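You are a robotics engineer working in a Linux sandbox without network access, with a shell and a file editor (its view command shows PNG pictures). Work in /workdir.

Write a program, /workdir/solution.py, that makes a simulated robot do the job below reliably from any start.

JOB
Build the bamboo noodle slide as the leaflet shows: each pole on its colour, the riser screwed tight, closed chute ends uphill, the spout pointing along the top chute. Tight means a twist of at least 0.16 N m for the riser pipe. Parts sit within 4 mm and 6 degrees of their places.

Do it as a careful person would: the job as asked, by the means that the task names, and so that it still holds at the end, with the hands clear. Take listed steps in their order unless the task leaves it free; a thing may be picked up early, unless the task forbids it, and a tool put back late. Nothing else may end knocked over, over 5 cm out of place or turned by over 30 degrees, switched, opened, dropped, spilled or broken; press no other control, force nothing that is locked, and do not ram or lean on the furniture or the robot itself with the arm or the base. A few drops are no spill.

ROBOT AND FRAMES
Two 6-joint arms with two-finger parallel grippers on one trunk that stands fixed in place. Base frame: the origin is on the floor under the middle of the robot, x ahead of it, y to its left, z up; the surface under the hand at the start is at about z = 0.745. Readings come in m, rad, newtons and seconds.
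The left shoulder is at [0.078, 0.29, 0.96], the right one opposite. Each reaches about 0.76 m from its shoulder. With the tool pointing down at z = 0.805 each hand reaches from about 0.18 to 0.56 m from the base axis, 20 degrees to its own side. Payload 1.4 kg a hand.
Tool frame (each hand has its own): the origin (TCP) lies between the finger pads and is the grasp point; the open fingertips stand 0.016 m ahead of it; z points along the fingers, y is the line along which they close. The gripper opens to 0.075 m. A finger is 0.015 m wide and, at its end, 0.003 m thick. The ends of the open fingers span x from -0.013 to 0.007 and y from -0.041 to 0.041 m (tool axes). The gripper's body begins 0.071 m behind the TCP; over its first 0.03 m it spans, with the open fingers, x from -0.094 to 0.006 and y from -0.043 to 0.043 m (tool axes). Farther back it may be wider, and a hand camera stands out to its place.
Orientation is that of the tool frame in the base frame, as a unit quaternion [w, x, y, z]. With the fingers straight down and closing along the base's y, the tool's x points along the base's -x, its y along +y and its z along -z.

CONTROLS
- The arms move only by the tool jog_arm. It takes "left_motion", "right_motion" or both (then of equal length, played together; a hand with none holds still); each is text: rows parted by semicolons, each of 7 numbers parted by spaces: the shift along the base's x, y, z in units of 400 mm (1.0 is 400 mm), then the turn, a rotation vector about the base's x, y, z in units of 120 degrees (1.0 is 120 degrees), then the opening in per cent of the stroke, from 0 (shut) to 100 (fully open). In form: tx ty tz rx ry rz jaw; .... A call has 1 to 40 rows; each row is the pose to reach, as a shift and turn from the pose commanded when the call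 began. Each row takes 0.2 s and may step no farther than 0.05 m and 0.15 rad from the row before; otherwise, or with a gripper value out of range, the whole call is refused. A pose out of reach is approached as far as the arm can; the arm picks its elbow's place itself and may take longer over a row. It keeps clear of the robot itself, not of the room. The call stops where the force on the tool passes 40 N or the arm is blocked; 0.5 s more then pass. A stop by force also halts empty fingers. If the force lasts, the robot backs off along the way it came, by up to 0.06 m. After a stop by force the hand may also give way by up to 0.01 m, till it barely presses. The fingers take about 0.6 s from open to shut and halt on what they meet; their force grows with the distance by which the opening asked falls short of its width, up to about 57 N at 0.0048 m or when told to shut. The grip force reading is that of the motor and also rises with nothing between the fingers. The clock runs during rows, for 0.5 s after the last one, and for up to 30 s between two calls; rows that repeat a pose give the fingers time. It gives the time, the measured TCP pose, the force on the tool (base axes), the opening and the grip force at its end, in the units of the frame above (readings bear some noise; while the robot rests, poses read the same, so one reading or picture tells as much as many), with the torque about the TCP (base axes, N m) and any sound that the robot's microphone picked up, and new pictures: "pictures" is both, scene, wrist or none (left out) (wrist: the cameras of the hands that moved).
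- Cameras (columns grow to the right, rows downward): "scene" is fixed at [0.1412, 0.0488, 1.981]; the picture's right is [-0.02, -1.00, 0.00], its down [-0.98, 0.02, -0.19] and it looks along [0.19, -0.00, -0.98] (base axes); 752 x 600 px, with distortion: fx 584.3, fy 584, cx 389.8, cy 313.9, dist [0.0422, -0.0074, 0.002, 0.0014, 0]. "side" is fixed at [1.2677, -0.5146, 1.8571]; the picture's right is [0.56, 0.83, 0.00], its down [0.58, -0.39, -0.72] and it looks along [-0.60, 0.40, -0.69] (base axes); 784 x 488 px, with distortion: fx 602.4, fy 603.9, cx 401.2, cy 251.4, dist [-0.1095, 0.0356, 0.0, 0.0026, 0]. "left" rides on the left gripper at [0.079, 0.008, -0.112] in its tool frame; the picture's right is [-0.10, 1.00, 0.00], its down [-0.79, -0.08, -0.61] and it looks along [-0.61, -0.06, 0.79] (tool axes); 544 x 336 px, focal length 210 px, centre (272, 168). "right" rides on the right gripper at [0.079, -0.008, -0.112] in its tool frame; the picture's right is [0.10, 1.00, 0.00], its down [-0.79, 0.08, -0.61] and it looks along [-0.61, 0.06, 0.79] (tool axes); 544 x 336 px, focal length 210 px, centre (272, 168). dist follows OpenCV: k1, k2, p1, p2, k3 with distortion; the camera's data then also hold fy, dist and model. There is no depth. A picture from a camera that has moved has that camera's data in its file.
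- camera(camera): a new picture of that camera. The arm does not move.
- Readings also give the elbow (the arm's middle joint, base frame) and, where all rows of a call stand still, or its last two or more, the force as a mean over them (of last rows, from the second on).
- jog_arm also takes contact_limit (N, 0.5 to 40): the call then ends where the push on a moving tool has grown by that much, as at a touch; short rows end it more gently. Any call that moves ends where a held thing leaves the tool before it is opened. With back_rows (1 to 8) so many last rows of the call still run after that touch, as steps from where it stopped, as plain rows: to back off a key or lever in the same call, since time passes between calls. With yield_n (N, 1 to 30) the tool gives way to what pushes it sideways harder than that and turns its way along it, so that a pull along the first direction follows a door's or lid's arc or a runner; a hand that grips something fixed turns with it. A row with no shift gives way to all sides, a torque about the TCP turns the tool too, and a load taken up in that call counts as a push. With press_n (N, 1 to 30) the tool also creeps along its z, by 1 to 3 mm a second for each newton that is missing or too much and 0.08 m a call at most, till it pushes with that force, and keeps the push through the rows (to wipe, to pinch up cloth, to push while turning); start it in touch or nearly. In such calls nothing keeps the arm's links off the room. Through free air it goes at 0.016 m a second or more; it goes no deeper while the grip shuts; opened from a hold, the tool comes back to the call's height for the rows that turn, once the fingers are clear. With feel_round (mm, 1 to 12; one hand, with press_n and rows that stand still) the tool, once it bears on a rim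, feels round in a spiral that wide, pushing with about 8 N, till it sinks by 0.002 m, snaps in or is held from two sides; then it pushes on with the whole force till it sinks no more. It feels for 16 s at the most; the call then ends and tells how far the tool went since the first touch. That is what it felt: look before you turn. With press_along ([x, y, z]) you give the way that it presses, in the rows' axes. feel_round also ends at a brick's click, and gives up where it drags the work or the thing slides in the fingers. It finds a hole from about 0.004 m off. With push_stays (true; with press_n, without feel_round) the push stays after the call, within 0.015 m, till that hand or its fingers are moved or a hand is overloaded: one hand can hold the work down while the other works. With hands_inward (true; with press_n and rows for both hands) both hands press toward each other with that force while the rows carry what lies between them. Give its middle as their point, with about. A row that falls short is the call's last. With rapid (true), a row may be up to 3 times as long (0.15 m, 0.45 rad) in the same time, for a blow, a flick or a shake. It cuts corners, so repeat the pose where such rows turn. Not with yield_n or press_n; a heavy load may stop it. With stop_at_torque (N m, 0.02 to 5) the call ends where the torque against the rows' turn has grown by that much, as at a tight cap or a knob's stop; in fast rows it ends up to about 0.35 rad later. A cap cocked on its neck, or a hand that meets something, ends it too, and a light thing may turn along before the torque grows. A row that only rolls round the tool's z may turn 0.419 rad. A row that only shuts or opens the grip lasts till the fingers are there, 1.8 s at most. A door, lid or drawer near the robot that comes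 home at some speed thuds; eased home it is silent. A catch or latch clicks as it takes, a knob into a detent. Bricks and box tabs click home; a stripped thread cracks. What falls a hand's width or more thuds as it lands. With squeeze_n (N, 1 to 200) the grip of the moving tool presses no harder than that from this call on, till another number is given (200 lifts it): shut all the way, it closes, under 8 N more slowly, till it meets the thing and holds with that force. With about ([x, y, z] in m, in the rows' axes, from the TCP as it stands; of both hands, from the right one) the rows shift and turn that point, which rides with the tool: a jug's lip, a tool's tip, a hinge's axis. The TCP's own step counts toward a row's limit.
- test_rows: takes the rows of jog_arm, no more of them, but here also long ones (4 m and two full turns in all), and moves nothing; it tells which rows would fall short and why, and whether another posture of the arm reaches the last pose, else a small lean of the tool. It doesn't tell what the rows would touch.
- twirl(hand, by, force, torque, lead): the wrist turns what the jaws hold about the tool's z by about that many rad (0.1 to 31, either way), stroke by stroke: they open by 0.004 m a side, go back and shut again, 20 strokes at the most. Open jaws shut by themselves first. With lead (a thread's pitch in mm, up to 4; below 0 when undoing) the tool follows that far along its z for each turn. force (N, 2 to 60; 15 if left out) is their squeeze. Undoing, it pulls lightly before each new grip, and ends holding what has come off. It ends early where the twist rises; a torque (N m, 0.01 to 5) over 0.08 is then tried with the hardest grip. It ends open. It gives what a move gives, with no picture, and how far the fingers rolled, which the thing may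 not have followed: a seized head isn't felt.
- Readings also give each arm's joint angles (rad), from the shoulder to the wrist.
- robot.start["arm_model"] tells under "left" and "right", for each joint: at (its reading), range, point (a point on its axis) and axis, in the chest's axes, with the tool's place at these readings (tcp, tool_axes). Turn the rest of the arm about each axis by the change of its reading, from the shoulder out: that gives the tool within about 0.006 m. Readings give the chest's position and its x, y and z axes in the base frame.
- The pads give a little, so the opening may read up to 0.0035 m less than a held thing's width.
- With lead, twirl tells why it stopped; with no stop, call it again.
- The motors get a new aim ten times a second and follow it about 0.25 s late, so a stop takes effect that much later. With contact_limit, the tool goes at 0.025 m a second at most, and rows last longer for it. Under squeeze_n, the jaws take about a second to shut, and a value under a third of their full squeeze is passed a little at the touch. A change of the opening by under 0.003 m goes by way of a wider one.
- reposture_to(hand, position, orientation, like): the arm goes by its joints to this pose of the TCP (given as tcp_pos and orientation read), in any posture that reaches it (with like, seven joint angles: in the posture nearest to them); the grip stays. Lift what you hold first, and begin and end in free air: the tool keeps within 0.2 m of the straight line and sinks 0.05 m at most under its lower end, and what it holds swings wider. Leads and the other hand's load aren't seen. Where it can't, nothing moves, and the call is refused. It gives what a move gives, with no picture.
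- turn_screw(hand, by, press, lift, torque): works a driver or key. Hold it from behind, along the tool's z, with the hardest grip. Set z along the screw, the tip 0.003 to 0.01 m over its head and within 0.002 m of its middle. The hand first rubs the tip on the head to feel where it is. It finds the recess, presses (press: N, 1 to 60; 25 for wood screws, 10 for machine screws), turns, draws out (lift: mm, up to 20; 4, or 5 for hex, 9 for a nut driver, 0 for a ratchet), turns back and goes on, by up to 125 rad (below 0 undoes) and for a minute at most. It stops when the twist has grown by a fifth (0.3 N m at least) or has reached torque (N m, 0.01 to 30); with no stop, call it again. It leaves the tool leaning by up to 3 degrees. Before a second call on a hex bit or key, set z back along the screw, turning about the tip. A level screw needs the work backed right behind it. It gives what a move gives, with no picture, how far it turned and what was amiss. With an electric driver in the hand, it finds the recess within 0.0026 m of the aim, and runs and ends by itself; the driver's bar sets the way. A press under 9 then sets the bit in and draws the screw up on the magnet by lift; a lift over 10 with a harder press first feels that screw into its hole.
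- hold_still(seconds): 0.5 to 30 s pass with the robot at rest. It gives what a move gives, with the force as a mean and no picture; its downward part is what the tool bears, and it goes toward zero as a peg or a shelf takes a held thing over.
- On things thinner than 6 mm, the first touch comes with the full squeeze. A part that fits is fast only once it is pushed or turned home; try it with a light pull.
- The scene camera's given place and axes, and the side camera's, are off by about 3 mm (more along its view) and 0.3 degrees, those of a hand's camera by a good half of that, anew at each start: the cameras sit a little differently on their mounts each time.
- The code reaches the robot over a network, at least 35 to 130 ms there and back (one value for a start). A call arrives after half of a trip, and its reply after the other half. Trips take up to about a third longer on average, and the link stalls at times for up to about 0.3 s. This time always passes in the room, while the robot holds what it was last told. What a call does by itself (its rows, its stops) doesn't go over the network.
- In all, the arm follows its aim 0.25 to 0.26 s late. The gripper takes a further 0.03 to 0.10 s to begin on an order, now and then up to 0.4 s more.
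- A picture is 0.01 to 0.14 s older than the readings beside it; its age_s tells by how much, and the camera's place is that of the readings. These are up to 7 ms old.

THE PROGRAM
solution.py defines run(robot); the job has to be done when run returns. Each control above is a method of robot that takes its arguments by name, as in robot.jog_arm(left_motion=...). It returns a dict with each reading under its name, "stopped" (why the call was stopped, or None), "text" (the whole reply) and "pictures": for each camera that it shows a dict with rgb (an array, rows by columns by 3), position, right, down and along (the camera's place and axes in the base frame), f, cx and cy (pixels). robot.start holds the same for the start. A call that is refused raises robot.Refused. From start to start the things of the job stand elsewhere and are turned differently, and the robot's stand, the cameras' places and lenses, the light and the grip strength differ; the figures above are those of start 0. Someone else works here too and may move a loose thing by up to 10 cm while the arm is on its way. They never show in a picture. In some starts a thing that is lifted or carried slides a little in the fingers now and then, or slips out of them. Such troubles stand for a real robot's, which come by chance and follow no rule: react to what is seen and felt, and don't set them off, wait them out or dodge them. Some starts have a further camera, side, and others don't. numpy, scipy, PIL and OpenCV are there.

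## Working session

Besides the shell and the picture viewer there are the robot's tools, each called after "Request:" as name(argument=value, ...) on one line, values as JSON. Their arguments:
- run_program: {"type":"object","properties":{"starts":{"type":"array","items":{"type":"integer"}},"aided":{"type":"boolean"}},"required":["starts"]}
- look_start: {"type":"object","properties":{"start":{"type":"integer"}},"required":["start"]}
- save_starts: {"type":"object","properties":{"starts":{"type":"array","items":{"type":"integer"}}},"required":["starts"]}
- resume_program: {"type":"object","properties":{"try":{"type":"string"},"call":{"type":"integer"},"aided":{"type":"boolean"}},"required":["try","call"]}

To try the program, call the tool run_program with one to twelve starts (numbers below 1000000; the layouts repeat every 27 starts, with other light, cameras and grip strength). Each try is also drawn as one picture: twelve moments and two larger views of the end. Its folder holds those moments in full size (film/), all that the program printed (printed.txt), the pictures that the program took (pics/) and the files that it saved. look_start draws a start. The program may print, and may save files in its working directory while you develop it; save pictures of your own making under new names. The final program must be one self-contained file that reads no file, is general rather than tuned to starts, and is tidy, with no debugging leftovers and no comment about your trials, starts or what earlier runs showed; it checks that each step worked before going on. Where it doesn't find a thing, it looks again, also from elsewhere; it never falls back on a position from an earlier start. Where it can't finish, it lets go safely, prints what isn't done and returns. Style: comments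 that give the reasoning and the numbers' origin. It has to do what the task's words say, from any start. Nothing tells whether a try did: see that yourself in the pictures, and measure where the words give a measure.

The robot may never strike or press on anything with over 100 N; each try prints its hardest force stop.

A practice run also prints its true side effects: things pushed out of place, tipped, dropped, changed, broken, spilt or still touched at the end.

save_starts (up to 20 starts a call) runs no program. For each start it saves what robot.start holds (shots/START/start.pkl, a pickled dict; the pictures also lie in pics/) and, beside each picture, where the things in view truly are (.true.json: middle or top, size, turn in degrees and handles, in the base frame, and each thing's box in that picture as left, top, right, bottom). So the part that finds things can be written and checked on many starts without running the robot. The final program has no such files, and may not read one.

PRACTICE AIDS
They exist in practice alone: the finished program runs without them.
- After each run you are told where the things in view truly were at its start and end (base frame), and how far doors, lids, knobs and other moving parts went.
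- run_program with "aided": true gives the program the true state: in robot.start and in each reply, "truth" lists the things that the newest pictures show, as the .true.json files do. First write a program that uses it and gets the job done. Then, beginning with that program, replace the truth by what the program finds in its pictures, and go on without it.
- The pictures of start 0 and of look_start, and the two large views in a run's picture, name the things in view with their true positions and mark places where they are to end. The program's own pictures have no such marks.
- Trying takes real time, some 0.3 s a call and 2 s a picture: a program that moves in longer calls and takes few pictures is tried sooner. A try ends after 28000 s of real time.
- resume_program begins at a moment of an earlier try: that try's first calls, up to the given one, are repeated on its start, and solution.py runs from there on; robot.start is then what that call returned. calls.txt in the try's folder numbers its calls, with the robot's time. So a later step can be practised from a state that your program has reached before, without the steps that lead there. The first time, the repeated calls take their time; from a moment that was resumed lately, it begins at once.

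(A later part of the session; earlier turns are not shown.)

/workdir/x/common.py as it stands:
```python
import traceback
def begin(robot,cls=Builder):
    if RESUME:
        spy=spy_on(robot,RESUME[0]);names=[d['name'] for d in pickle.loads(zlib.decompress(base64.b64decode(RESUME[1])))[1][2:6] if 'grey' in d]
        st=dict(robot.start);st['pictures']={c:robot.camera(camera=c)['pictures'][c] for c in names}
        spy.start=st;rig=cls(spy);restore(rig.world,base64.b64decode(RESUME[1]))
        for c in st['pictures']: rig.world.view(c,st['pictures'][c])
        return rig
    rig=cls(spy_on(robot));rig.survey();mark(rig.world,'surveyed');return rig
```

```bash
cd /workdir; for s in 0 7; do echo == $s; grep -E "INDUCED|locate |TRUE|TROUBLE|hunt" runs/021_start$s/log.txt | grep -v "induced drop\|MARK" | sed -E 's/ [0-9]+s\]/]/; s/array//g; s/([0-9]\.[0-9]{3})[0-9]+/\1/g; s/  +/ /g' | cut -c1-150 | head -62; done
```

```text
== 0
[42] INDUCED spout [ 0.455 -0.059 0.957]
[52] locate spout [ 0.486 -0.011 0.757] 2 (0.766, 0.475, 0.791) (([ 0.487, -0.011, 0.765]), ([ 0.536, 0.844, -0.005]))
[56] TRUE [([0.485, -0.009, 0.766], 146.0, 90)]
[89] INDUCED riser [0.468 0.252 1.037]
[97] locate riser [0.477 0.256 0.882] 2 (0.797, 0.524, 0.765) (([0.478, 0.256, 0.882]), ([-0.001, 0.001, 1. ]))
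[101] TRUE []
[253] INDUCED yellow pole [0.420 0.227 0.902]
[261] locate yellow pole [0.413 0.223 0.869] 2 (0.815, 0.415, 0.816) (([0.413, 0.224 , 0.869]), ([ 0.003, -0.000, 1. ]))
[265] TRUE [([0.412, 0.226, 0.87], 12.0, 0)]
[312] INDUCED black pole [0.484 0.007 0.939]
[321] locate black pole [0.483 0.015 0.839 ] 2 (0.848, 0.443, 0.821) (([0.483, 0.015, 0.839 ]), ([-0.000, -0.000, 1. ]))
[325] TRUE [([0.481, 0.018, 0.839], -112.0, 0)]
[373] INDUCED blue pole [ 0.415 -0.058 0.861]
[381] locate blue pole [ 0.480 -0.073 0.759] 2 (0.746, 0.440, 0.771) (([ 0.479, -0.074, 0.760]), ([ 0.999, -0.034, -0.005 ]))
[385] TRUE [([0.479, -0.072, 0.76], -92.0, 90)]
[453] INDUCED white pole [ 0.389 -0.091 0.873]
[461] locate white pole [ 0.381 -0.099 0.811] 2 (0.885, 0.472, 0.844) (([ 0.381 , -0.100, 0.811]), ([0.001, 0.002, 1. ]))
[465] TRUE [([0.38, -0.098, 0.811], -114.0, 0)]
[511] INDUCED red pole [0.263 0.006 0.857]
[520] locate red pole [ 0.293 -0.027 0.779] 2 (0.712, 0.433, 0.771) (([ 0.293, -0.027, 0.779]), ([ 0.725, -0.688 , -0.005]))
[524] TRUE [([0.293, -0.025, 0.78], 47.0, 90)]
[572] INDUCED fork [0.507 0.132 0.882]
[581] locate fork [0.502 0.152 0.765] 2 (1.041, 0.542, 0.898) (([0.503, 0.153, 0.765]), ([-0.001, -0.000, 1. ]))
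[585] TRUE [([0.502, 0.156, 0.765], 11.0, 0)]
[631] INDUCED fork [ 0.510 -0.053 0.924]
[639] locate fork [ 0.435 -0.084 0.755] 2 (0.878, 0.563, 0.801) (([ 0.435, -0.085, 0.756]), ([-0.201, 0.979, -0.002]))
[643] TRUE [([0.435, -0.082, 0.756], -64.0, 90)]
[657] INDUCED fork [0.460 0.043 0.968]
[666] locate fork [0.496 0.113 0.764] 2 (1.096, 0.562, 0.903) (([0.496, 0.114 , 0.764]), ([ 0.002, -0.001, 1. ]))
[670] TRUE [([0.496, 0.117, 0.765], -73.0, 0)]
[683] INDUCED fork [0.424 0.071 0.992]
[691] locate fork [0.594 0.175 0.755] 2 (1.116, 0.533, 0.916) (([0.594, 0.175, 0.755]), ([-0.472, 0.881, 0.001]))
[695] TRUE [([0.594, 0.18, 0.756], -62.0, 90)]
[706] INDUCED fork [ 0.638 -0.082 0.878]
[715] locate fork [ 0.545 -0.059 0.765] 2 (1.183, 0.585, 0.919) (([ 0.545, -0.059, 0.764]), ([-0.000, -0.002, -1. ]))
[719] TRUE [([0.545, -0.056, 0.765], 20.0, 180)]
[765] TROUBLE the hand does not get to the fork
[893] TROUBLE it cannot be seen how the fork lies in the hand
[1006] TROUBLE the fork does not lie well in the fingers
[1022] TROUBLE the fork does not lie well in the fingers
[1073] TROUBLE the fork does not lie well in the fingers
[1091] locate fork [0.332 0.098 0.784] 2 (1.038, 0.469, 0.904) (([0.332, 0.097, 0.784]), ([0.004, 0.001, 1. ]))
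[1095] TRUE [([0.331, 0.101, 0.785], 164.0, 0)]
[1095] TROUBLE the fork is not where it was
[1257] INDUCED tub [0.369 0.018 1.026]
[1273] locate fork [0.322 0.011 0.942] 2 (0.046, 0.438, 0.268) (([0.349, 0.033, 0.798 ]), ([-0.866, 0.498, 0.001]))
[1274] TRUE [([0.414, 0.254, 0.981], 91.0, 0), ([0.419, 0.086, 0.961], -98.0, 0), ([0.416, 0.002, 0.916], -162.0, 6), ([0.255, 0.014, 0.858], -89.0, 0
[1278] locate tub [0.356 0.011 0.958] 2 (0.179, 0.461, 0.365) (([0.361, 0.009, 0.944]), ([ 0.274, -0.539, -0.795]))
[1279] TRUE [([0.359, 0.014, 0.949], -63.0, 12)]
[1287] locate fork [0.329 0.030 0.905] 2 (0.198, 0.589, 0.372) (([ 0.382, -0.007, 0.963]), ([ 0.748, 0.450, -0.486]))
[1288] TRUE [([0.414, 0.254, 0.981], 91.0, 0), ([0.419, 0.086, 0.961], -98.0, 0), ([0.416, 0.002, 0.916], -162.0, 6), ([0.255, 0.014, 0.858], -89.0, 0
[1290] hunt fork [0.52 0.43 0.76] 1
[1291] TRUE [([0.414, 0.254, 0.981], 91.0, 0), ([0.419, 0.086, 0.961], -98.0, 0), ([0.416, 0.002, 0.916], -162.0, 6), ([0.255, 0.014, 0.858], -89.0, 0
[1293] hunt fork [0.28 0.04 0.779] 1
[1305] locate fork [0.333 0.008 0.916] 2 (1.022, 0.466, 0.886) (([ 0.328, -0.005, 0.904 ]), ([0.002, 0.003, 1. ]))
[1309] TRUE [([0.327, -0.002, 0.904], 141.0, 0)]
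[1309] TROUBLE the fork is not where it was
[1400] locate tub [0.271 0.076 0.829] 2 (0.211, 0.484, 0.411) (([0.270, 0.065, 0.826]), ([ 0.917, 0.317, -0.239]))
[1401] TRUE [([0.269, 0.079, 0.829], 19.0, 47)]
[1401] TROUBLE no hand can bring the tub to its place
[1406] TROUBLE no hand can bring the tub to its place
[1410] TROUBLE the fork has moved
== 7
[10] hunt rack [0.25 0.01 0.778] 1
[44] INDUCED spout [ 0.308 -0.428 0.853 ]
[52] locate spout [ 0.267 -0.399 0.782] 2 (0.660, 0.491, 0.736) (([ 0.267, -0.397, 0.781 ]), ([-0.989, -0.141, -0.025]))
[56] TRUE [([0.27, -0.398, 0.78], 100.0, 92)]
[66] INDUCED riser [ 0.585 -0.108 0.999]
[74] locate riser [ 0.589 -0.100 0.882] 2 (0.795, 0.519, 0.774) (([ 0.59 , -0.101, 0.881]), ([0.009, 0.004, 0.999]))
[78] TRUE []
[144] TROUBLE the riser does not go in
[280] INDUCED yellow pole [0.431 0.088 0.903]
[285] TRUE [([0.432, 0.092, 0.87], -20.0, 0)]
[288] TRUE [([0.432, 0.092, 0.87], -20.0, 0)]
[290] hunt yellow pole [0.46 0.16 0.778] 1
[294] locate yellow pole [0.429 0.097 0.869 ] 2 (0.613, 0.433, 0.784) (([0.429, 0.094, 0.869 ]), ([0.006, 0.005, 1. ]))
[298] TRUE [([0.432, 0.092, 0.87], -20.0, 0)]
[346] INDUCED black pole [ 0.415 -0.077 0.892]
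[354] locate black pole [ 0.419 -0.081 0.879] 2 (0.782, 0.462, 0.835) (([ 0.415 , -0.075, 0.858 ]), ([0.005, 0.002, 1. ]))
[358] TRUE [([0.418, -0.076, 0.859], -96.0, 0)]
[405] INDUCED blue pole [ 0.415 -0.175 0.872]
[413] locate blue pole [ 0.354 -0.267 0.782] 2 (0.689, 0.478, 0.802) (([ 0.355, -0.274, 0.769]), ([ 0.057, -0.985, -0.162]))
[417] TRUE [([0.359, -0.275, 0.769], -176.0, 99)]
[466] INDUCED white pole [ 0.333 -0.185 0.871]
[474] locate white pole [ 0.323 -0.189 0.829] 2 (0.588, 0.439, 0.730) (([ 0.324, -0.189, 0.830]), ([-0.000, -0.000, 1. ]))
[478] TRUE [([0.327, -0.19, 0.831], 37.0, 0)]
[526] INDUCED red pole [ 0.412 -0.216 0.936]
[534] locate red pole [ 0.406 -0.261 0.759] 2 (0.691, 0.427, 0.814) (([ 0.405, -0.261, 0.760]), ([-0.148 , -0.989 , -0.007]))
[538] TRUE [([0.41, -0.263, 0.76], -9.0, 90)]
[608] INDUCED fork [0.447 0.076 1.004]
[617] locate fork [0.576 0.028 0.756 ] 2 (0.962, 0.510, 0.892) (([0.577, 0.029, 0.755]), ([ 0.211, 0.977, -0.007]))
[621] TRUE [([0.582, 0.028, 0.756], -102.0, 90)]
[634] INDUCED fork [0.389 0.030 0.889]
[643] locate fork [0.389 0.029 0.798] 2 (0.863, 0.441, 0.882) (([0.389, 0.029, 0.784]), ([-0.000, -0.001, 1. ]))
[647] TRUE [([0.393, 0.029, 0.785], -119.0, 0)]
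[694] INDUCED fork [ 0.405 -0.362 0.854]
[702] locate fork [ 0.409 -0.361 0.764] 2 (0.975, 0.548, 0.861) (([ 0.409, -0.361, 0.764]), ([ 0.002, -0.001, 1. ]))
[706] TRUE [([0.414, -0.362, 0.765], -88.0, 0)]
[753] INDUCED fork [ 0.613 -0.315 0.818]
[761] locate fork [ 0.600 -0.318 0.765 ] 2 (0.949, 0.557, 0.852) (([ 0.601, -0.318, 0.764 ]), ([-0.002, -0.000, 1. ]))
[765] TRUE [([0.607, -0.32, 0.765], -166.0, 0)]
[809] TROUBLE the right arm was stopped: stopped in row 9 (right hand): the force on the tool passed its limit at 40 N (the readings are from after th
[810] INDUCED fork [ 0.579 -0.232 0.971]
[818] locate fork [ 0.581 -0.226 0.764] 2 (0.875, 0.553, 0.820) (([ 0.581, -0.227, 0.764]), ([0.002, 0.001, 1. ]))
[822] TRUE [([0.587, -0.228, 0.765], -19.0, 0)]
[866] locate fork [0.577 0.028 0.756 ] 2 (1.051, 0.541, 0.919) (([0.577, 0.026, 0.755]), ([0.211, 0.977, 0.002]))
[870] TRUE [([0.582, 0.028, 0.756], -102.0, 90)]
[870] TROUBLE no hand can bring the fork to its place
[874] TROUBLE no hand can bring the fork to its place
[963] TROUBLE the hand does not get to the fork
[1030] locate fork [ 0.271 -0.108 0.798] 2 (0.913, 0.515, 0.783) (([ 0.271 , -0.108, 0.798]), ([-0.822, -0.569, 0.003]))
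[1034] TRUE [([0.275, -0.109, 0.799], -55.0, 90)]
[1034] TROUBLE the fork did not stay where it was put
[1048] TROUBLE the fork does not lie well in the fingers
[1062] TROUBLE the fork does not lie well in the fingers
[1076] TROUBLE the fork does not lie well in the fingers
[1090] TROUBLE the fork does not lie well in the fingers
[1105] TROUBLE the fork does not lie well in the fingers
[1242] locate tub [ 0.276 -0.311 0.768] 2 (0.869, 0.598, 0.778) (([ 0.275, -0.311, 0.769]), ([ 0.003, -0.002, 1. ]))
[1246] TRUE [([0.28, -0.312, 0.769], -86.0, 0)]
[1246] TROUBLE no hand can bring the tub to its place
[1249] TROUBLE no hand can bring the tub to its place
[1281] INDUCED tub [ 0.262 -0.329 0.814]
[1289] locate tub [ 0.265 -0.331 0.768] 2 (1.289, 0.627, 0.927) (([ 0.265, -0.332, 0.769 ]), ([0.004, 0.003, 1. ]))
[1293] TRUE [([0.27, -0.333, 0.769], -40.0, 0)]
```

```bash
cd /workdir && ls && wc -l m/*.py && ls runs | tail -30 && cat build.py && cat x/full.py
```

```text
aid.py
build.py
bundle.py
cal.pkl
calls.py
chk.py
crop.py
dev.py
dims.py
dry.py
e1.py
e2.py
e3.py
e4.py
e5.py
e6.py
ed.py
fake.py
feas.py
hpar.pkl
k0.py
lf.py
lf2.py
lit.py
m
m_bak1
m_bak2
m_bak3
m_bak4
mc.py
mkw.py
mont.py
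near.py
ov.py
pics
pre.py
qpar.pkl
rec.py
runs
shots
show.sh
shp0.py
sm.py
solution.py
src
start0
stats.py
stiff.py
t.py
t2.py
t21.py
t_flip.py
t_fork.py
t_stiff.py
util.py
v
why.py
worlds.pkl
x
zoom.py
   155 m/10_geometry.py
   328 m/20_shapes.py
   268 m/30_belief.py
   213 m/40_sight.py
   137 m/50_world.py
    80 m/55_sites.py
   368 m/60_plan.py
   324 m/65_find.py
   135 m/70_rig.py
   179 m/72_lookout.py
   180 m/75_hands.py
   109 m/80_screw.py
   171 m/85_build.py
  2647 total
013_start8
014_start0
014_start1
014_start3
014_start4
014_start8
015_start0
015_start8
016_start0
017_start0
017_start1
017_start13
017_start21
017_start25
017_start5
018_start1
018_start13
018_start5
018_start9
019_start10
019_start14
019_start16
019_start18
019_start2
019_start24
019_start3
019_start6
020_start10
021_start0
021_start7
"""python3 build.py [tail.py [try call]]"""
import sys,glob,pickle,base64
src='\n\n'.join(open(f).read().rstrip('\n')+'\n' for f in sorted(glob.glob('/workdir/m/[1-9]*.py')))
if len(sys.argv)>1:
    src+='\n'+open('/workdir/rec.py').read()
    res=None
    if len(sys.argv)>2:
        f=open(sorted(glob.glob('/workdir/runs/'+sys.argv[2]+'*'))[0]+'/trace.pkl','rb')
        while True:
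            e=pickle.load(f)
            if e[0]=='look' and str(e[1])==sys.argv[3]: e=('mark',e[1],'look',e[4]);break
            if e[0]=='mark' and (str(e[1])==sys.argv[3] or e[2]==sys.argv[3]): break
        res=(e[1],base64.b64encode(e[3]).decode());print('resume at call',e[1],e[2])
    src+='\nRESUME=%r\n'%(res,)+open('/workdir/x/common.py').read()+open(sys.argv[1]).read()
open('/workdir/solution.py','w').write(src)
compile(src,'s','exec')
def run(robot):
    rig=None
    try:
        rig=begin(robot);rig.build();rig.finish();w=rig.world
        for step in rig.steps:
            for site,parts in step:
                for p in parts:
                    if p.site is site: m=site.miss(p);say('FINAL',p.name,(m[:3,3]*1e3).round(1),(rotvec(m)/DEG).round(1))
    except Exception: note(traceback.format_exc());print(traceback.format_exc()[-600:])
    finally: done()
```

```bash
cd /workdir && cat m/10_geometry.py m/20_shapes.py
```

```text
"""Builds the bamboo noodle slide with two soft arms.

The arms truly lie some millimetres and degrees from where they are read, so nothing is done by
dead reckoning. One Kalman filter holds the arms' errors, the cameras' mounts and the pose of every
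part; each picture corrects it by matching the outlines of the parts' models to the picture's edges.
A planner picks hand, grip and way for each part, and every step is checked by sight or by feel.

Lengths are in metres and angles in radians. A pose is a 4 x 4 matrix; most functions also take
stacks of them.
"""
import copy
import math
from collections import namedtuple
from contextlib import contextmanager
from itertools import islice, permutations

import cv2
import numpy as np
from scipy.ndimage import minimum_filter1d
from scipy.spatial.transform import Rotation

PI = math.pi
DEG = PI / 180
UP = np.array([0.0, 0.0, 1.0])
TABLE_Z = 0.745
STROKE = 0.075


# ---------------------------------------------------------------------------------------- geometry

def norm(v):
    return np.linalg.norm(v, axis=-1)


def unit(v):
    return v / np.maximum(norm(v)[..., None], 1e-12)


def turn(axis, angle):
    """Pose that turns about the x (0), y (1) or z (2) axis."""
    angle = np.asarray(angle, float)
    T = np.zeros(angle.shape + (4, 4))
    i, j = (axis + 1) % 3, (axis + 2) % 3
    T[..., axis, axis] = T[..., 3, 3] = 1
    T[..., i, i] = T[..., j, j] = np.cos(angle)
    T[..., j, i] = np.sin(angle)
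    T[..., i, j] = -T[..., j, i]
    return T


def shift(x=0.0, y=0.0, z=0.0):
    p = np.stack(np.broadcast_arrays(x, y, z), -1)
    T = np.tile(np.eye(4), p.shape[:-1] + (1, 1))
    T[..., :3, 3] = p
    return T


def pose(R, p):
    T = np.eye(4)
    T[:3, :3], T[:3, 3] = R, p
    return T


def inv(T):
    out = np.array(T)
    out[..., :3, :3] = np.swapaxes(T[..., :3, :3], -1, -2)
    out[..., :3, 3:] = -out[..., :3, :3] @ T[..., :3, 3:]
    return out


def apply(T, points):
    points = np.asarray(points, float)
    if points.ndim == 1:
        return T[..., :3, :3] @ points + T[..., :3, 3]
    return points @ np.swapaxes(T[..., :3, :3], -1, -2) + T[..., None, :3, 3]


def rotvec(T):
    return Rotation.from_matrix(T[..., :3, :3]).as_rotvec()


def twist(x):
    """Pose reached by a screw motion: a shift and a rotation vector, to second order in the shift."""
    v, w = x[..., :3], x[..., 3:]
    T = shift(*np.moveaxis(v + np.cross(w, v) / 2, -1, 0))
    T[..., :3, :3] = Rotation.from_rotvec(w).as_matrix()
    return T


def untwist(T):
    return np.r_[T[:3, 3], rotvec(T)]


def adjoint(T):
    """Carries a small twist from the frame T into the frame that T is given in."""
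    A = np.zeros((6, 6))
    A[:3, :3] = A[3:, 3:] = T[:3, :3]
    A[:3, 3:] = np.cross(T[:3, 3], T[:3, :3].T).T
    return A


def between(A, B, share):
    """The pose that lies this share of the straight way from A to B."""
    w = rotvec(B @ inv(A))
    R = Rotation.from_rotvec(w * share).as_matrix() @ A[:3, :3]
    return pose(R, A[:3, 3] + share * (B[:3, 3] - A[:3, 3]))


def angle_between(a, b):
    return np.arccos(np.clip((unit(a) * unit(b)).sum(-1), -1, 1))


def wrap(angle, period=2 * PI):
    return (angle + period / 2) % period - period / 2


def heading(T):
    return np.arctan2(T[..., 1, 0], T[..., 0, 0])


def stand_up(T, axis=UP, about=(0, 0, 0)):
    """T, tipped about one of its points by the least angle that lays its z along the axis."""
    w = unit(np.cross(T[:3, 2], axis)) * angle_between(T[:3, 2], axis)
    at = shift(*apply(T, about))
    return at @ twist(np.r_[0, 0, 0, w]) @ inv(at) @ T


def levelled(T, rest, about):
    """The pose "rest", slid and turned on its level so that one of its points comes under that of T."""
    a, b = apply(rest, about), apply(T, about)
    return shift(b[0], b[1]) @ turn(2, heading(T @ inv(rest))) @ shift(-a[0], -a[1]) @ rest


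def along(a, b):
    """A frame in the middle between a and b, with its z toward b."""
    a, b = np.asarray(a, float), np.asarray(b, float)
    z = unit(b - a)
    x = unit(np.cross(z, np.eye(3)[np.abs(z).argmin()]))
    return pose(np.c_[x, np.cross(z, x), z], (a + b) / 2)


def grid(*ranges):
    """All combinations of the values, as one flat array for each range."""
    return [g.ravel() for g in np.meshgrid(*ranges, indexing="ij")]


def spread(*sigmas):
    return np.diag(np.square(np.hstack(sigmas)))


def aim(yaw, tilt, roll=0.0):
    """Tool that points down, then is tilted by this much toward the heading yaw."""
    return turn(2, yaw) @ turn(1, PI - np.asarray(tilt)) @ turn(2, roll)


# ------------------------------------------------------------------------------------------ models

# Colour of each material relative to the grey bench top, which cancels a camera's colour cast:
# log(red / green), log(green / blue), their tolerances, and the range of log(green) from shade to
# full light. None stands for a surface of unknown colour.
COLOURS = {
    "any": None,
    "robot": None,
    "bench": (0.01, 0.01, 0.05, 0.06, -0.80, 0.30),
    "board": (0.335, 0.355, 0.07, 0.09, -0.65, 0.25),
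    "wood": (0.11, 0.25, 0.05, 0.08, -0.55, 0.70),
    "red": (1.05, 0.09, 0.25, 0.18, -1.45, -0.50),
    "white": (-0.03, -0.03, 0.06, 0.08, 0.05, 0.90),
    "blue": (-0.45, -0.61, 0.18, 0.18, -0.95, -0.10),
    "black": (-0.01, 0.00, 0.09, 0.12, -1.65, -0.50),
    "yellow": (0.13, 1.08, 0.08, 0.30, -0.20, 0.70),
    "brass": (0.21, 0.60, 0.10, 0.22, -0.85, 0.55),
    "green": (-0.17, 0.57, 0.07, 0.16, -1.00, 0.40),
    "cane": (0.03, 0.27, 0.04, 0.08, -0.25, 0.75),
    "pith": (0.02, 0.23, 0.04, 0.08, 0.10, 0.85),
    "rack": (0.15, 0.30, 0.05, 0.08, -0.70, 0.25),
    "hoop": (0.50, 0.50, 0.25, 0.25, -1.30, 0.00),
    "wicker": (0.15, 0.42, 0.05, 0.10, -0.75, 0.50),
    "paper": (0.00, 0.01, 0.04, 0.06, 0.00, 1.00),
}
MATERIAL = {name: i for i, name in enumerate(COLOURS)}
ANY, ROBOT, BENCH = MATERIAL["any"], MATERIAL["robot"], MATERIAL["bench"]


def loft(rings, paints, ends, cap=None):
    """Closed mesh through rings of equally many points: (points, triangles, materials).

    A paint is the material of one band, or a list with one for each of its panels."""
    rings = np.asarray(rings, float)
    k, n = rings.shape[:2]
    faces, names = [], []
    for i in range(k - 1):
        for j in range(n):
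            a, b = i * n + j, i * n + (j + 1) % n
            faces += [(a, b, b + n), (a, b + n, a + n)]
            names += [paints[i] if isinstance(paints[i], str) else paints[i][j]] * 2
    for t in cap or [(0, j, j + 1) for j in range(1, n - 1)]:
        faces += [t[::-1], tuple((k - 1) * n + v for v in t)]
        names += ends
    return rings.reshape(-1, 3), np.array(faces), np.array([MATERIAL[m] for m in names])


def lathe(profile, paints, ends, n=20):
    a = np.arange(n) * 2 * PI / n
    return loft([np.c_[r * np.cos(a), r * np.sin(a), np.full(n, z)] for r, z in profile], paints, ends)


def rod(r, z0, z1, paint, n=16):
    return lathe([(r, z0), (r, z1)], [paint], [paint] * 2, n)


def dowel(r, z0, z1, chamfer, paint):
    return lathe([(r, z0), (r, z1 - chamfer), (r - chamfer, z1)], [paint] * 2, [paint] * 2, 16)


def box(lo, hi, paint):
    ring = [(lo[0], lo[1]), (hi[0], lo[1]), (hi[0], hi[1]), (lo[0], hi[1])]
    return loft([[(x, y, z) for x, y in ring] for z in (lo[2], hi[2])], [paint], [paint] * 2)


def trough(under, over, x0, x1, outside, inside, rim):
    """Prism along x between a lower and an upper line of (y, z) points."""
    n = len(under)
    ring = list(under) + list(over)[::-1]
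    cap = [t for j in range(n - 1) for t in ((j, j + 1, 2 * n - 2 - j), (j, 2 * n - 2 - j, 2 * n - 1 - j))]
    panels = [outside] * (n - 1) + [rim] + [inside] * (n - 1) + [rim]
    return loft([[(x, y, z) for y, z in ring] for x in (x0, x1)], [panels], [rim] * 2, cap)


def moved(T, piece):
    return (apply(T, piece[0]),) + piece[1:]


class Shape:
    """A mesh with its edges, for predicting how a thing looks."""

    def __init__(self, *pieces):
        first = np.cumsum([0] + [len(p[0]) for p in pieces])
        self.points = np.vstack([p[0] for p in pieces])
        self.faces = np.vstack([p[1] + k for p, k in zip(pieces, first)])
        self.paint = np.concatenate([p[2] for p in pieces])
        t = self.points[self.faces]
        doubled = np.cross(t[:, 1] - t[:, 0], t[:, 2] - t[:, 0])
        self.normals, self.areas = unit(doubled), norm(doubled) / 2
        self.levels = (self.normals * t[:, 0]).sum(1)
        edges = np.sort(np.vstack([self.faces[:, k] for k in ([0, 1], [1, 2], [2, 0])]), 1)
        order = np.lexsort(edges.T)
        edges, sides = edges[order][::2], np.tile(np.arange(len(t)), 3)[order].reshape(-1, 2)
        flat = (self.normals[sides[:, 0]] * self.normals[sides[:, 1]]).sum(1)
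        repainted = self.paint[sides[:, 0]] != self.paint[sides[:, 1]]
        keep = (flat < 0.9999) | repainted
        self.edges, self.sides, self.sharp = edges[keep], sides[keep], ((flat < 0.8) | repainted)[keep]
        self.middle = (self.points.min(0) + self.points.max(0)) / 2
        self.radius = norm(self.points - self.middle).max()

    def scatter(self, n):
        """Evenly strewn surface points with their normals and materials, and the area of each."""
        total = np.cumsum(self.areas)
        k = np.searchsorted(total, (np.arange(n) + 0.5) / n * total[-1])
        weights = np.random.default_rng(0).dirichlet(np.ones(3), n)
        points = np.einsum("nk,nkc->nc", weights, self.points[self.faces[k]])
        return points, self.normals[k], self.paint[k], total[-1] / n


# What must not be hit is described more coarsely: a solid is a box around the frame T, with its
# upright edges rounded by "corner" and all of it padded. What moves is a set of balls (x, y, z, r).
Solid = namedtuple("Solid", "T half corner pad")


def block(lo, hi, T=np.eye(4)):
    lo, hi = np.array(lo, float), np.array(hi, float)
    return Solid(T @ shift(*(lo + hi) / 2), (hi - lo) / 2, 0.0, 0.0)


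def drum(r, z0, z1, x=0.0, y=0.0):
    return Solid(shift(x, y, (z0 + z1) / 2), np.array([r, r, (z1 - z0) / 2]), r, 0.0)


def beads(a, b, r):
    n = int(math.dist(a, b) / r) + 2
    return np.c_[np.linspace(a, b, n), np.full(n, r)]


def wreath(radius, z, r, n=16):
    a = np.arange(n) * 2 * PI / n
    return np.c_[radius * np.cos(a), radius * np.sin(a), np.full(n, z), np.full(n, r)]


# Places on the board, from the middle of its top, with x away from the robot and y to the left.
# These and the parts' sizes below are the kit's own dimensions.
PEGS = {"red": (-0.078, -0.1385), "white": (-0.0054, -0.155), "blue": (0.0842, -0.155),
        "black": (0.088, -0.0706), "yellow": (0.088, 0.0983)}
STUD, TUB_SEAT, POST = (0.088, 0.1842), (-0.052, 0.108), (-0.078, 0.0007)
BOARD_THICK, PEG_HIGH, FLANGE_HIGH, STUD_HIGH, POST_HIGH = 0.017, 0.026, 0.004, 0.016, 0.057
POLE_LONG = {"red": 0.073, "white": 0.119, "blue": 0.13, "black": 0.1757, "yellow": 0.196}
PIN_HIGH, RISER_LONG, NIPPLE_HIGH = 0.013, 0.261, 0.014
CHUTE_LONG = {"short": 0.19, "medium": 0.27, "long": 0.30}
CHUTE_DEEP, SADDLE_HIGH, TUB_HIGH, STRAINER_HIGH, RIM_THICK = 0.024, 0.0178, 0.048, 0.025, 0.008
RACK_THICK, FEET = 0.0195, 0.002
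RACK_SLOTS = {"blue": (-0.03, 0.06), "red": (-0.03, 0.0), "white": (-0.03, -0.06),
              "yellow": (0.03, 0.06), "riser": (0.03, 0.0), "black": (0.03, -0.06)}


class Kind:
    """All that is known of a sort of thing before it is seen. Its frame is at its foot, z up."""

    def __init__(self, pieces, solids, balls=None, period=2 * PI, grips=(), falls=(), upright=np.eye(4), skews=(0,)):
        self.pieces, self.shape, self.solids, self.balls = pieces, Shape(*pieces), solids, balls
        self.period = period          # it looks the same after this turn about z; 0 if it is round
        self.copies = turn(2, np.arange(0, 2 * PI - 0.01, period or 15 * DEG))
        self.grips = list(grips)
        self.skews = np.array(skews)  # turns about z that the closing jaws take out of it
        self.rests = [upright] + [shift(z=-apply(T, self.shape.points)[:, 2].min()) @ T for T in falls]

    def like(self, T, other):
        """The pose T; that of a round thing is turned about its axis to match the other pose."""
        return T if self.period else T @ turn(2, -heading(inv(other) @ T))


# A way to hold a thing: the tool's pose in the thing's frame, the width between the pads, the
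# opening to come in with, and how much worse it is than the best way.
Grip = namedtuple("Grip", "T width opening cost")


def degrees(first, last, step=15):
    return np.arange(first, last + 1, step) * DEG


def pinch(at, yaw, tilt, beyond, width, opening, cost):
    """The grip whose fingertips, 16 mm ahead of the TCP, reach this far beyond the origin of "at"."""
    return Grip(at @ aim(yaw, tilt) @ shift(0.002, 0, beyond - 0.016), width, opening, cost)


def pipe_grips(top, width, pin):
    """Across the pipe, at some depth under its top; the hand can only come from above near the top."""
    grips = [pinch(shift(z=top - d), 0, t, 0.013, width, 0.05, abs(t - 0.7) * 0.3 + 2 * d)
             for d in np.arange(0.012, top - 0.035, 0.025) for t in degrees(-15, 135) if d < 0.02 or t > 0.7]
    # A fallen pipe needs fingertips that keep off the bench. If it has rolled against something, only
    # its pin may be free; the flat fronts of the fingers then face the cane, or else they lean away.
    grips += [pinch(shift(z=z), 0, side * t, 0.007, width, width + 0.012, 0.8 + 2 * abs(z - 0.6 * top))
              for z in np.arange(top - 0.012, 0.008, -0.015) for t in degrees(45, 120) for side in (1, -1)]
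    return grips + [pinch(shift(z=top + (0.011 if t > 0 else 0.008)), 0, t, 0.005, pin, pin + 0.008, 2.5)
                    for t in (*degrees(45, 90), *degrees(-45, -30))]


def fork_piece():
    half = [(0.0115, SADDLE_HIGH), (0.0232, 0.0274), (0.0289, 0.04), (0.034, 0.04)]
    over = [(-y, z) for y, z in half[::-1]] + half
    return trough([(y, 0) for y, _ in over], over, -0.011, 0.011, "wood", "wood", "wood")


def fork_kind():
    balls = np.vstack([beads((0, -0.024, 0.01), (0, 0.024, 0.01), 0.013),
                       [(0, 0.027, 0.03, 0.013), (0, -0.027, 0.03, 0.013)]])
    # Best are the flat faces under the saddle. A fork that is hard to reach is pinched by its near
    # horn, or across its ends, which fit the jaws with only 3.5 mm to spare on each side.
    tilts = sorted({*degrees(-165, 180), *degrees(-52.5, 52.5)})
    grips = [pinch(shift(z=0.0095 + 0.007 * abs(math.sin(t))), PI / 2, t, 0.006, 0.022, 0.04, 0.3 * abs(t)) for t in tilts]
    grips += [pinch(shift(0, -0.026 * np.sign(t), 0.024), PI / 2, t, 0.005, 0.022, 0.04, 1 + 0.3 * abs(t)) for t in tilts if t]
    grips += [pinch(shift(z=z), 0, t, 0.005, 0.068, STROKE, 1 + 30 * z + 0.3 * abs(t)) for t in tilts for z in (0.018, 0.031)]
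    # One that has fallen flat in a narrow place is first fetched out with one finger in its saddle.
    saddle = shift(0.006, 0, SADDLE_HIGH / 2) @ turn(1, PI / 2) @ turn(2, PI / 2)
    grips += [pinch(saddle, yaw, t, 0.005, SADDLE_HIGH, 0.028, 1.5) for yaw in (0, PI) for t in degrees(-15, 30)]
    return Kind([fork_piece()], [block((-0.011, -0.034, 0), (0.011, 0.034, 0.04))], balls, PI, grips,
                [turn(1, PI / 2), turn(0, PI), turn(0, PI / 2)], skews=degrees(-30, 30))


def board_kind():
    plate = (-0.125, -0.21, -BOARD_THICK), (0.125, 0.21, 0)
    post = (-0.02, -0.011, 0), (0.02, 0.011, POST_HIGH)
    pieces = [box(*plate, "board"), moved(shift(*POST), box(*post, "wood")),
              moved(shift(*POST, POST_HIGH) @ turn(2, PI / 2), fork_piece()),
              moved(shift(*STUD), rod(0.018, 0, FLANGE_HIGH, "brass", 20)),
              moved(shift(*STUD), dowel(0.0075, FLANGE_HIGH, STUD_HIGH, 0.0006, "brass"))]
    solids = [block(*plate), drum(0.009, 0, STUD_HIGH, *STUD),
              block((-0.034, -0.011, 0), (0.034, 0.011, POST_HIGH + 0.04), shift(*POST))]
    for colour, at in PEGS.items():
        pieces += [moved(shift(*at), rod(0.021, 0, 0.0003, colour, 24)),
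                   moved(shift(*at), dowel(0.0085, 0.0003, PEG_HIGH, 0.0014, "wood"))]
        solids.append(drum(0.009, 0, PEG_HIGH, *at))
    solids.append(block((0.125, 0.176, -0.017), (0.141, 0.192, 0)))      # the hose fitting
    for k in range(4):
        cleat, T = ((0.0685, -0.01, 0), (0.0739, 0.01, 0.0082)), shift(*TUB_SEAT) @ turn(2, (k + 0.5) * PI / 2)
        pieces.append(moved(T, box(*cleat, "wood")))
        solids.append(block(*cleat, T))
    # It is slid by its post. A hand that points along the push bends least.
    grips = [pinch(shift(*POST, z), 0, t, 0.01, 0.022, 0.045, 10 * z - 0.5 * t) for z in (0.035, 0.05, 0.065) for t in degrees(-15, 45)]
    return Kind(pieces, solids, grips=grips, upright=shift(z=BOARD_THICK + FEET))


def pole_kind(colour):
    top, r, band = POLE_LONG[colour], 0.0146, 0.0153
    low, high = top - 0.024, top - 0.007
    profile = [(r, 0), (r, low), (band, low + 0.0001), (band, high - 0.0001), (r, high), (r, top)]
    pieces = [lathe(profile, ["green", colour, colour, colour, "green"], ["green", "pith"]),
              dowel(0.005, top, top + PIN_HIGH, 0.001, "wood")]
    solids = [drum(0.015, 0, top), drum(0.005, top, top + PIN_HIGH)]
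    return Kind(pieces, solids, beads((0, 0, 0.012), (0, 0, top), 0.016), 0, pipe_grips(top, 0.03, 0.01),
                [turn(1, PI / 2)])


def riser_kind():
    r, top = 0.0155, RISER_LONG
    pieces = [lathe([(0.0162, 0), (0.0162, 0.0237), (r, 0.024), (r, top)], ["brass", "brass", "green"], ["brass", "green"]),
              dowel(0.007, top, top + NIPPLE_HIGH, 0.001, "brass")]
    solids = [drum(r, 0, top), drum(0.008, top, top + NIPPLE_HIGH)]
    return Kind(pieces, solids, beads((0, 0, 0.012), (0, 0, top), 0.017), 0, pipe_grips(top, 0.031, 0.014),
                [turn(1, PI / 2)])


def wall_grips(radius, z, width, slope):
    """One finger inside the wall and one outside, along its slope; its curve makes a tilt costly."""
    return [pinch(shift(0, side * radius, z) @ turn(0, -side * slope), 0, t, 0.008, width, width + 0.024, t * t)
            for side in (1, -1) for t in degrees(-30, 45)]


def tub_kind():
    heights = [0, 0.011, 0.015, 0.0335, 0.0375, TUB_HIGH]
    profile = [(0.0646 + 0.035 * z, z) for z in heights] + [(0.0608, TUB_HIGH), (0.0608, 0.006)]
    paints = ["wood", "hoop", "wood", "hoop", "wood", "wood", "wood"]
    return Kind([lathe(profile, paints, ["wood", "wood"], 32)], [drum(0.066, 0, TUB_HIGH)],
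                np.vstack([wreath(0.05, 0.014, 0.018), wreath(0.05, 0.034, 0.018)]), 0,
                wall_grips(0.063, TUB_HIGH - 0.012, 0.006, 0), [turn(0, PI)])


def strainer_kind():
    top, under = STRAINER_HIGH, STRAINER_HIGH - RIM_THICK
    profile = [(0.049, 0), (0.0568, under), (0.0674, under), (0.0674, top), (0.056, top), (0.0475, 0.0045)]
    return Kind([lathe(profile, ["wicker"] * 5, ["wicker"] * 2, 32)], [drum(0.068, 0, top)],
                wreath(0.055, 0.012, 0.014, 20), 0, wall_grips(0.0617, top, 0.0114, 12 * DEG), [turn(0, PI)])


def spout_kind():
    root, tip = (0.012, 0, 0.0233), (0.068, 0, 0.0164)
    half = math.dist(root, tip) / 2
    pieces = [lathe([(0.016, 0), (0.016, 0.034), (0.0148, 0.034)], ["green"] * 2, ["green", "pith"]),
              moved(along(root, tip), rod(0.006, -half, half, "green", 12))]
    solids = [drum(0.016, 0, 0.034), block((0, -0.006, 0.014), (0.069, 0.006, 0.028))]
    balls = np.vstack([(0, 0, 0.017, 0.021), beads((0.02, 0, 0.021), (0.064, 0, 0.021), 0.008)])
    grips = [pinch(shift(z=0.019), a + b, t, 0.011, 0.032, 0.05, 0.5 * abs(a) + 0.2 * abs(t))
             for a in degrees(-30, 30) for b in (0, PI) for t in degrees(-165, 180)]
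    # A fallen one lies on its side and on its nozzle's tip, rolled by 8.5 degrees. It is taken by the nozzle.
    nozzle = shift(0.032, 0, 0.0208) @ turn(1, 7 * DEG)
    grips += [pinch(nozzle @ turn(0, roll), yaw, -t * math.cos(yaw), 0.004, 0.012, 0.019, 1.2 + 0.2 * t)
              for roll in degrees(-165, 180) for yaw in (0, PI) for t in degrees(0, 45)]
    falls = [turn(1, 8.5 * DEG) @ turn(0, side * PI / 2) for side in (1, -1)] + [turn(0, PI)]
    return Kind(pieces, solids, balls, grips=grips, falls=falls)


def chute_kind(size):
    """Half a cane along x, closed at its end toward -x."""
    end, a = CHUTE_LONG[size] / 2, np.linspace(-PI / 2, PI / 2, 9)
    under = list(zip(0.0262 * np.sin(a), CHUTE_DEEP - 0.026 * np.cos(a)))
    over = list(zip(0.0208 * np.sin(a), CHUTE_DEEP - 0.0208 * np.cos(a)))
    wall = [(y, min(z, 0.0229)) for y, z in over]
    pieces = [trough(under, over, -end, end, "green", "cane", "cane"),
              trough(wall, [(y, 0.023) for y, _ in over], -end + 0.0001, -end + 0.007, "wicker", "wicker", "wicker")]
    balls = np.vstack([beads((0.01 - end, y, 0.013), (end - 0.01, y, 0.013), 0.015) for y in (-0.012, 0.012)])
    # Across the rims, where it is widest; away from the middle its weight twists it in the fingers.
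    grips = [pinch(shift(x, 0, 0.019), a, t, 0.011, 0.052, 0.068, 0.2 * abs(t) + 300 * x * x)
             for x in np.arange(-0.075, 0.076, 0.015) for a in (0, PI) for t in degrees(-165, 180)]
    # High up and far out the hand has to lean across it. It then pinches the near wall, where that
    # slopes by 20 degrees.
    for side in (1, -1):
        near = shift(z=CHUTE_DEEP) @ turn(0, side * 20 * DEG) @ shift(y=-side * 0.023)
        grips += [pinch(near @ shift(x), a, t, 0.008, 0.0065, 0.023, 0.6 + 0.3 * abs(t) + 300 * x * x)
                  for x in np.arange(-0.045, 0.046, 0.015) for a in (0, PI) for t in degrees(-45, 45)]
    return Kind(pieces, [block((-end, -0.026, 0), (end, 0.026, CHUTE_DEEP))], balls, grips=grips, falls=[turn(0, PI)])


def rack_kind():
    plate = (-0.054, -0.084, FEET), (0.054, 0.084, RACK_THICK)
    pegs = [drum(0.008, 0, RACK_THICK + PEG_HIGH, *at) for at in RACK_SLOTS.values()]
    return Kind([box(*plate, "rack")], [block(*plate)] + pegs)


def leaflet_kind():
    """An A3 sheet that leans back by 30 degrees on a prop."""
    sheet, lean = ((0, -0.21, 0), (0.002, 0.21, 0.297)), turn(1, 30 * DEG)
    return Kind([moved(lean, box(*sheet, "paper"))],
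                [block((-0.004, -0.215, 0), (0.1, 0.215, 0.3), lean), block((0.03, -0.215, 0), (0.2, 0.215, 0.05))])
```

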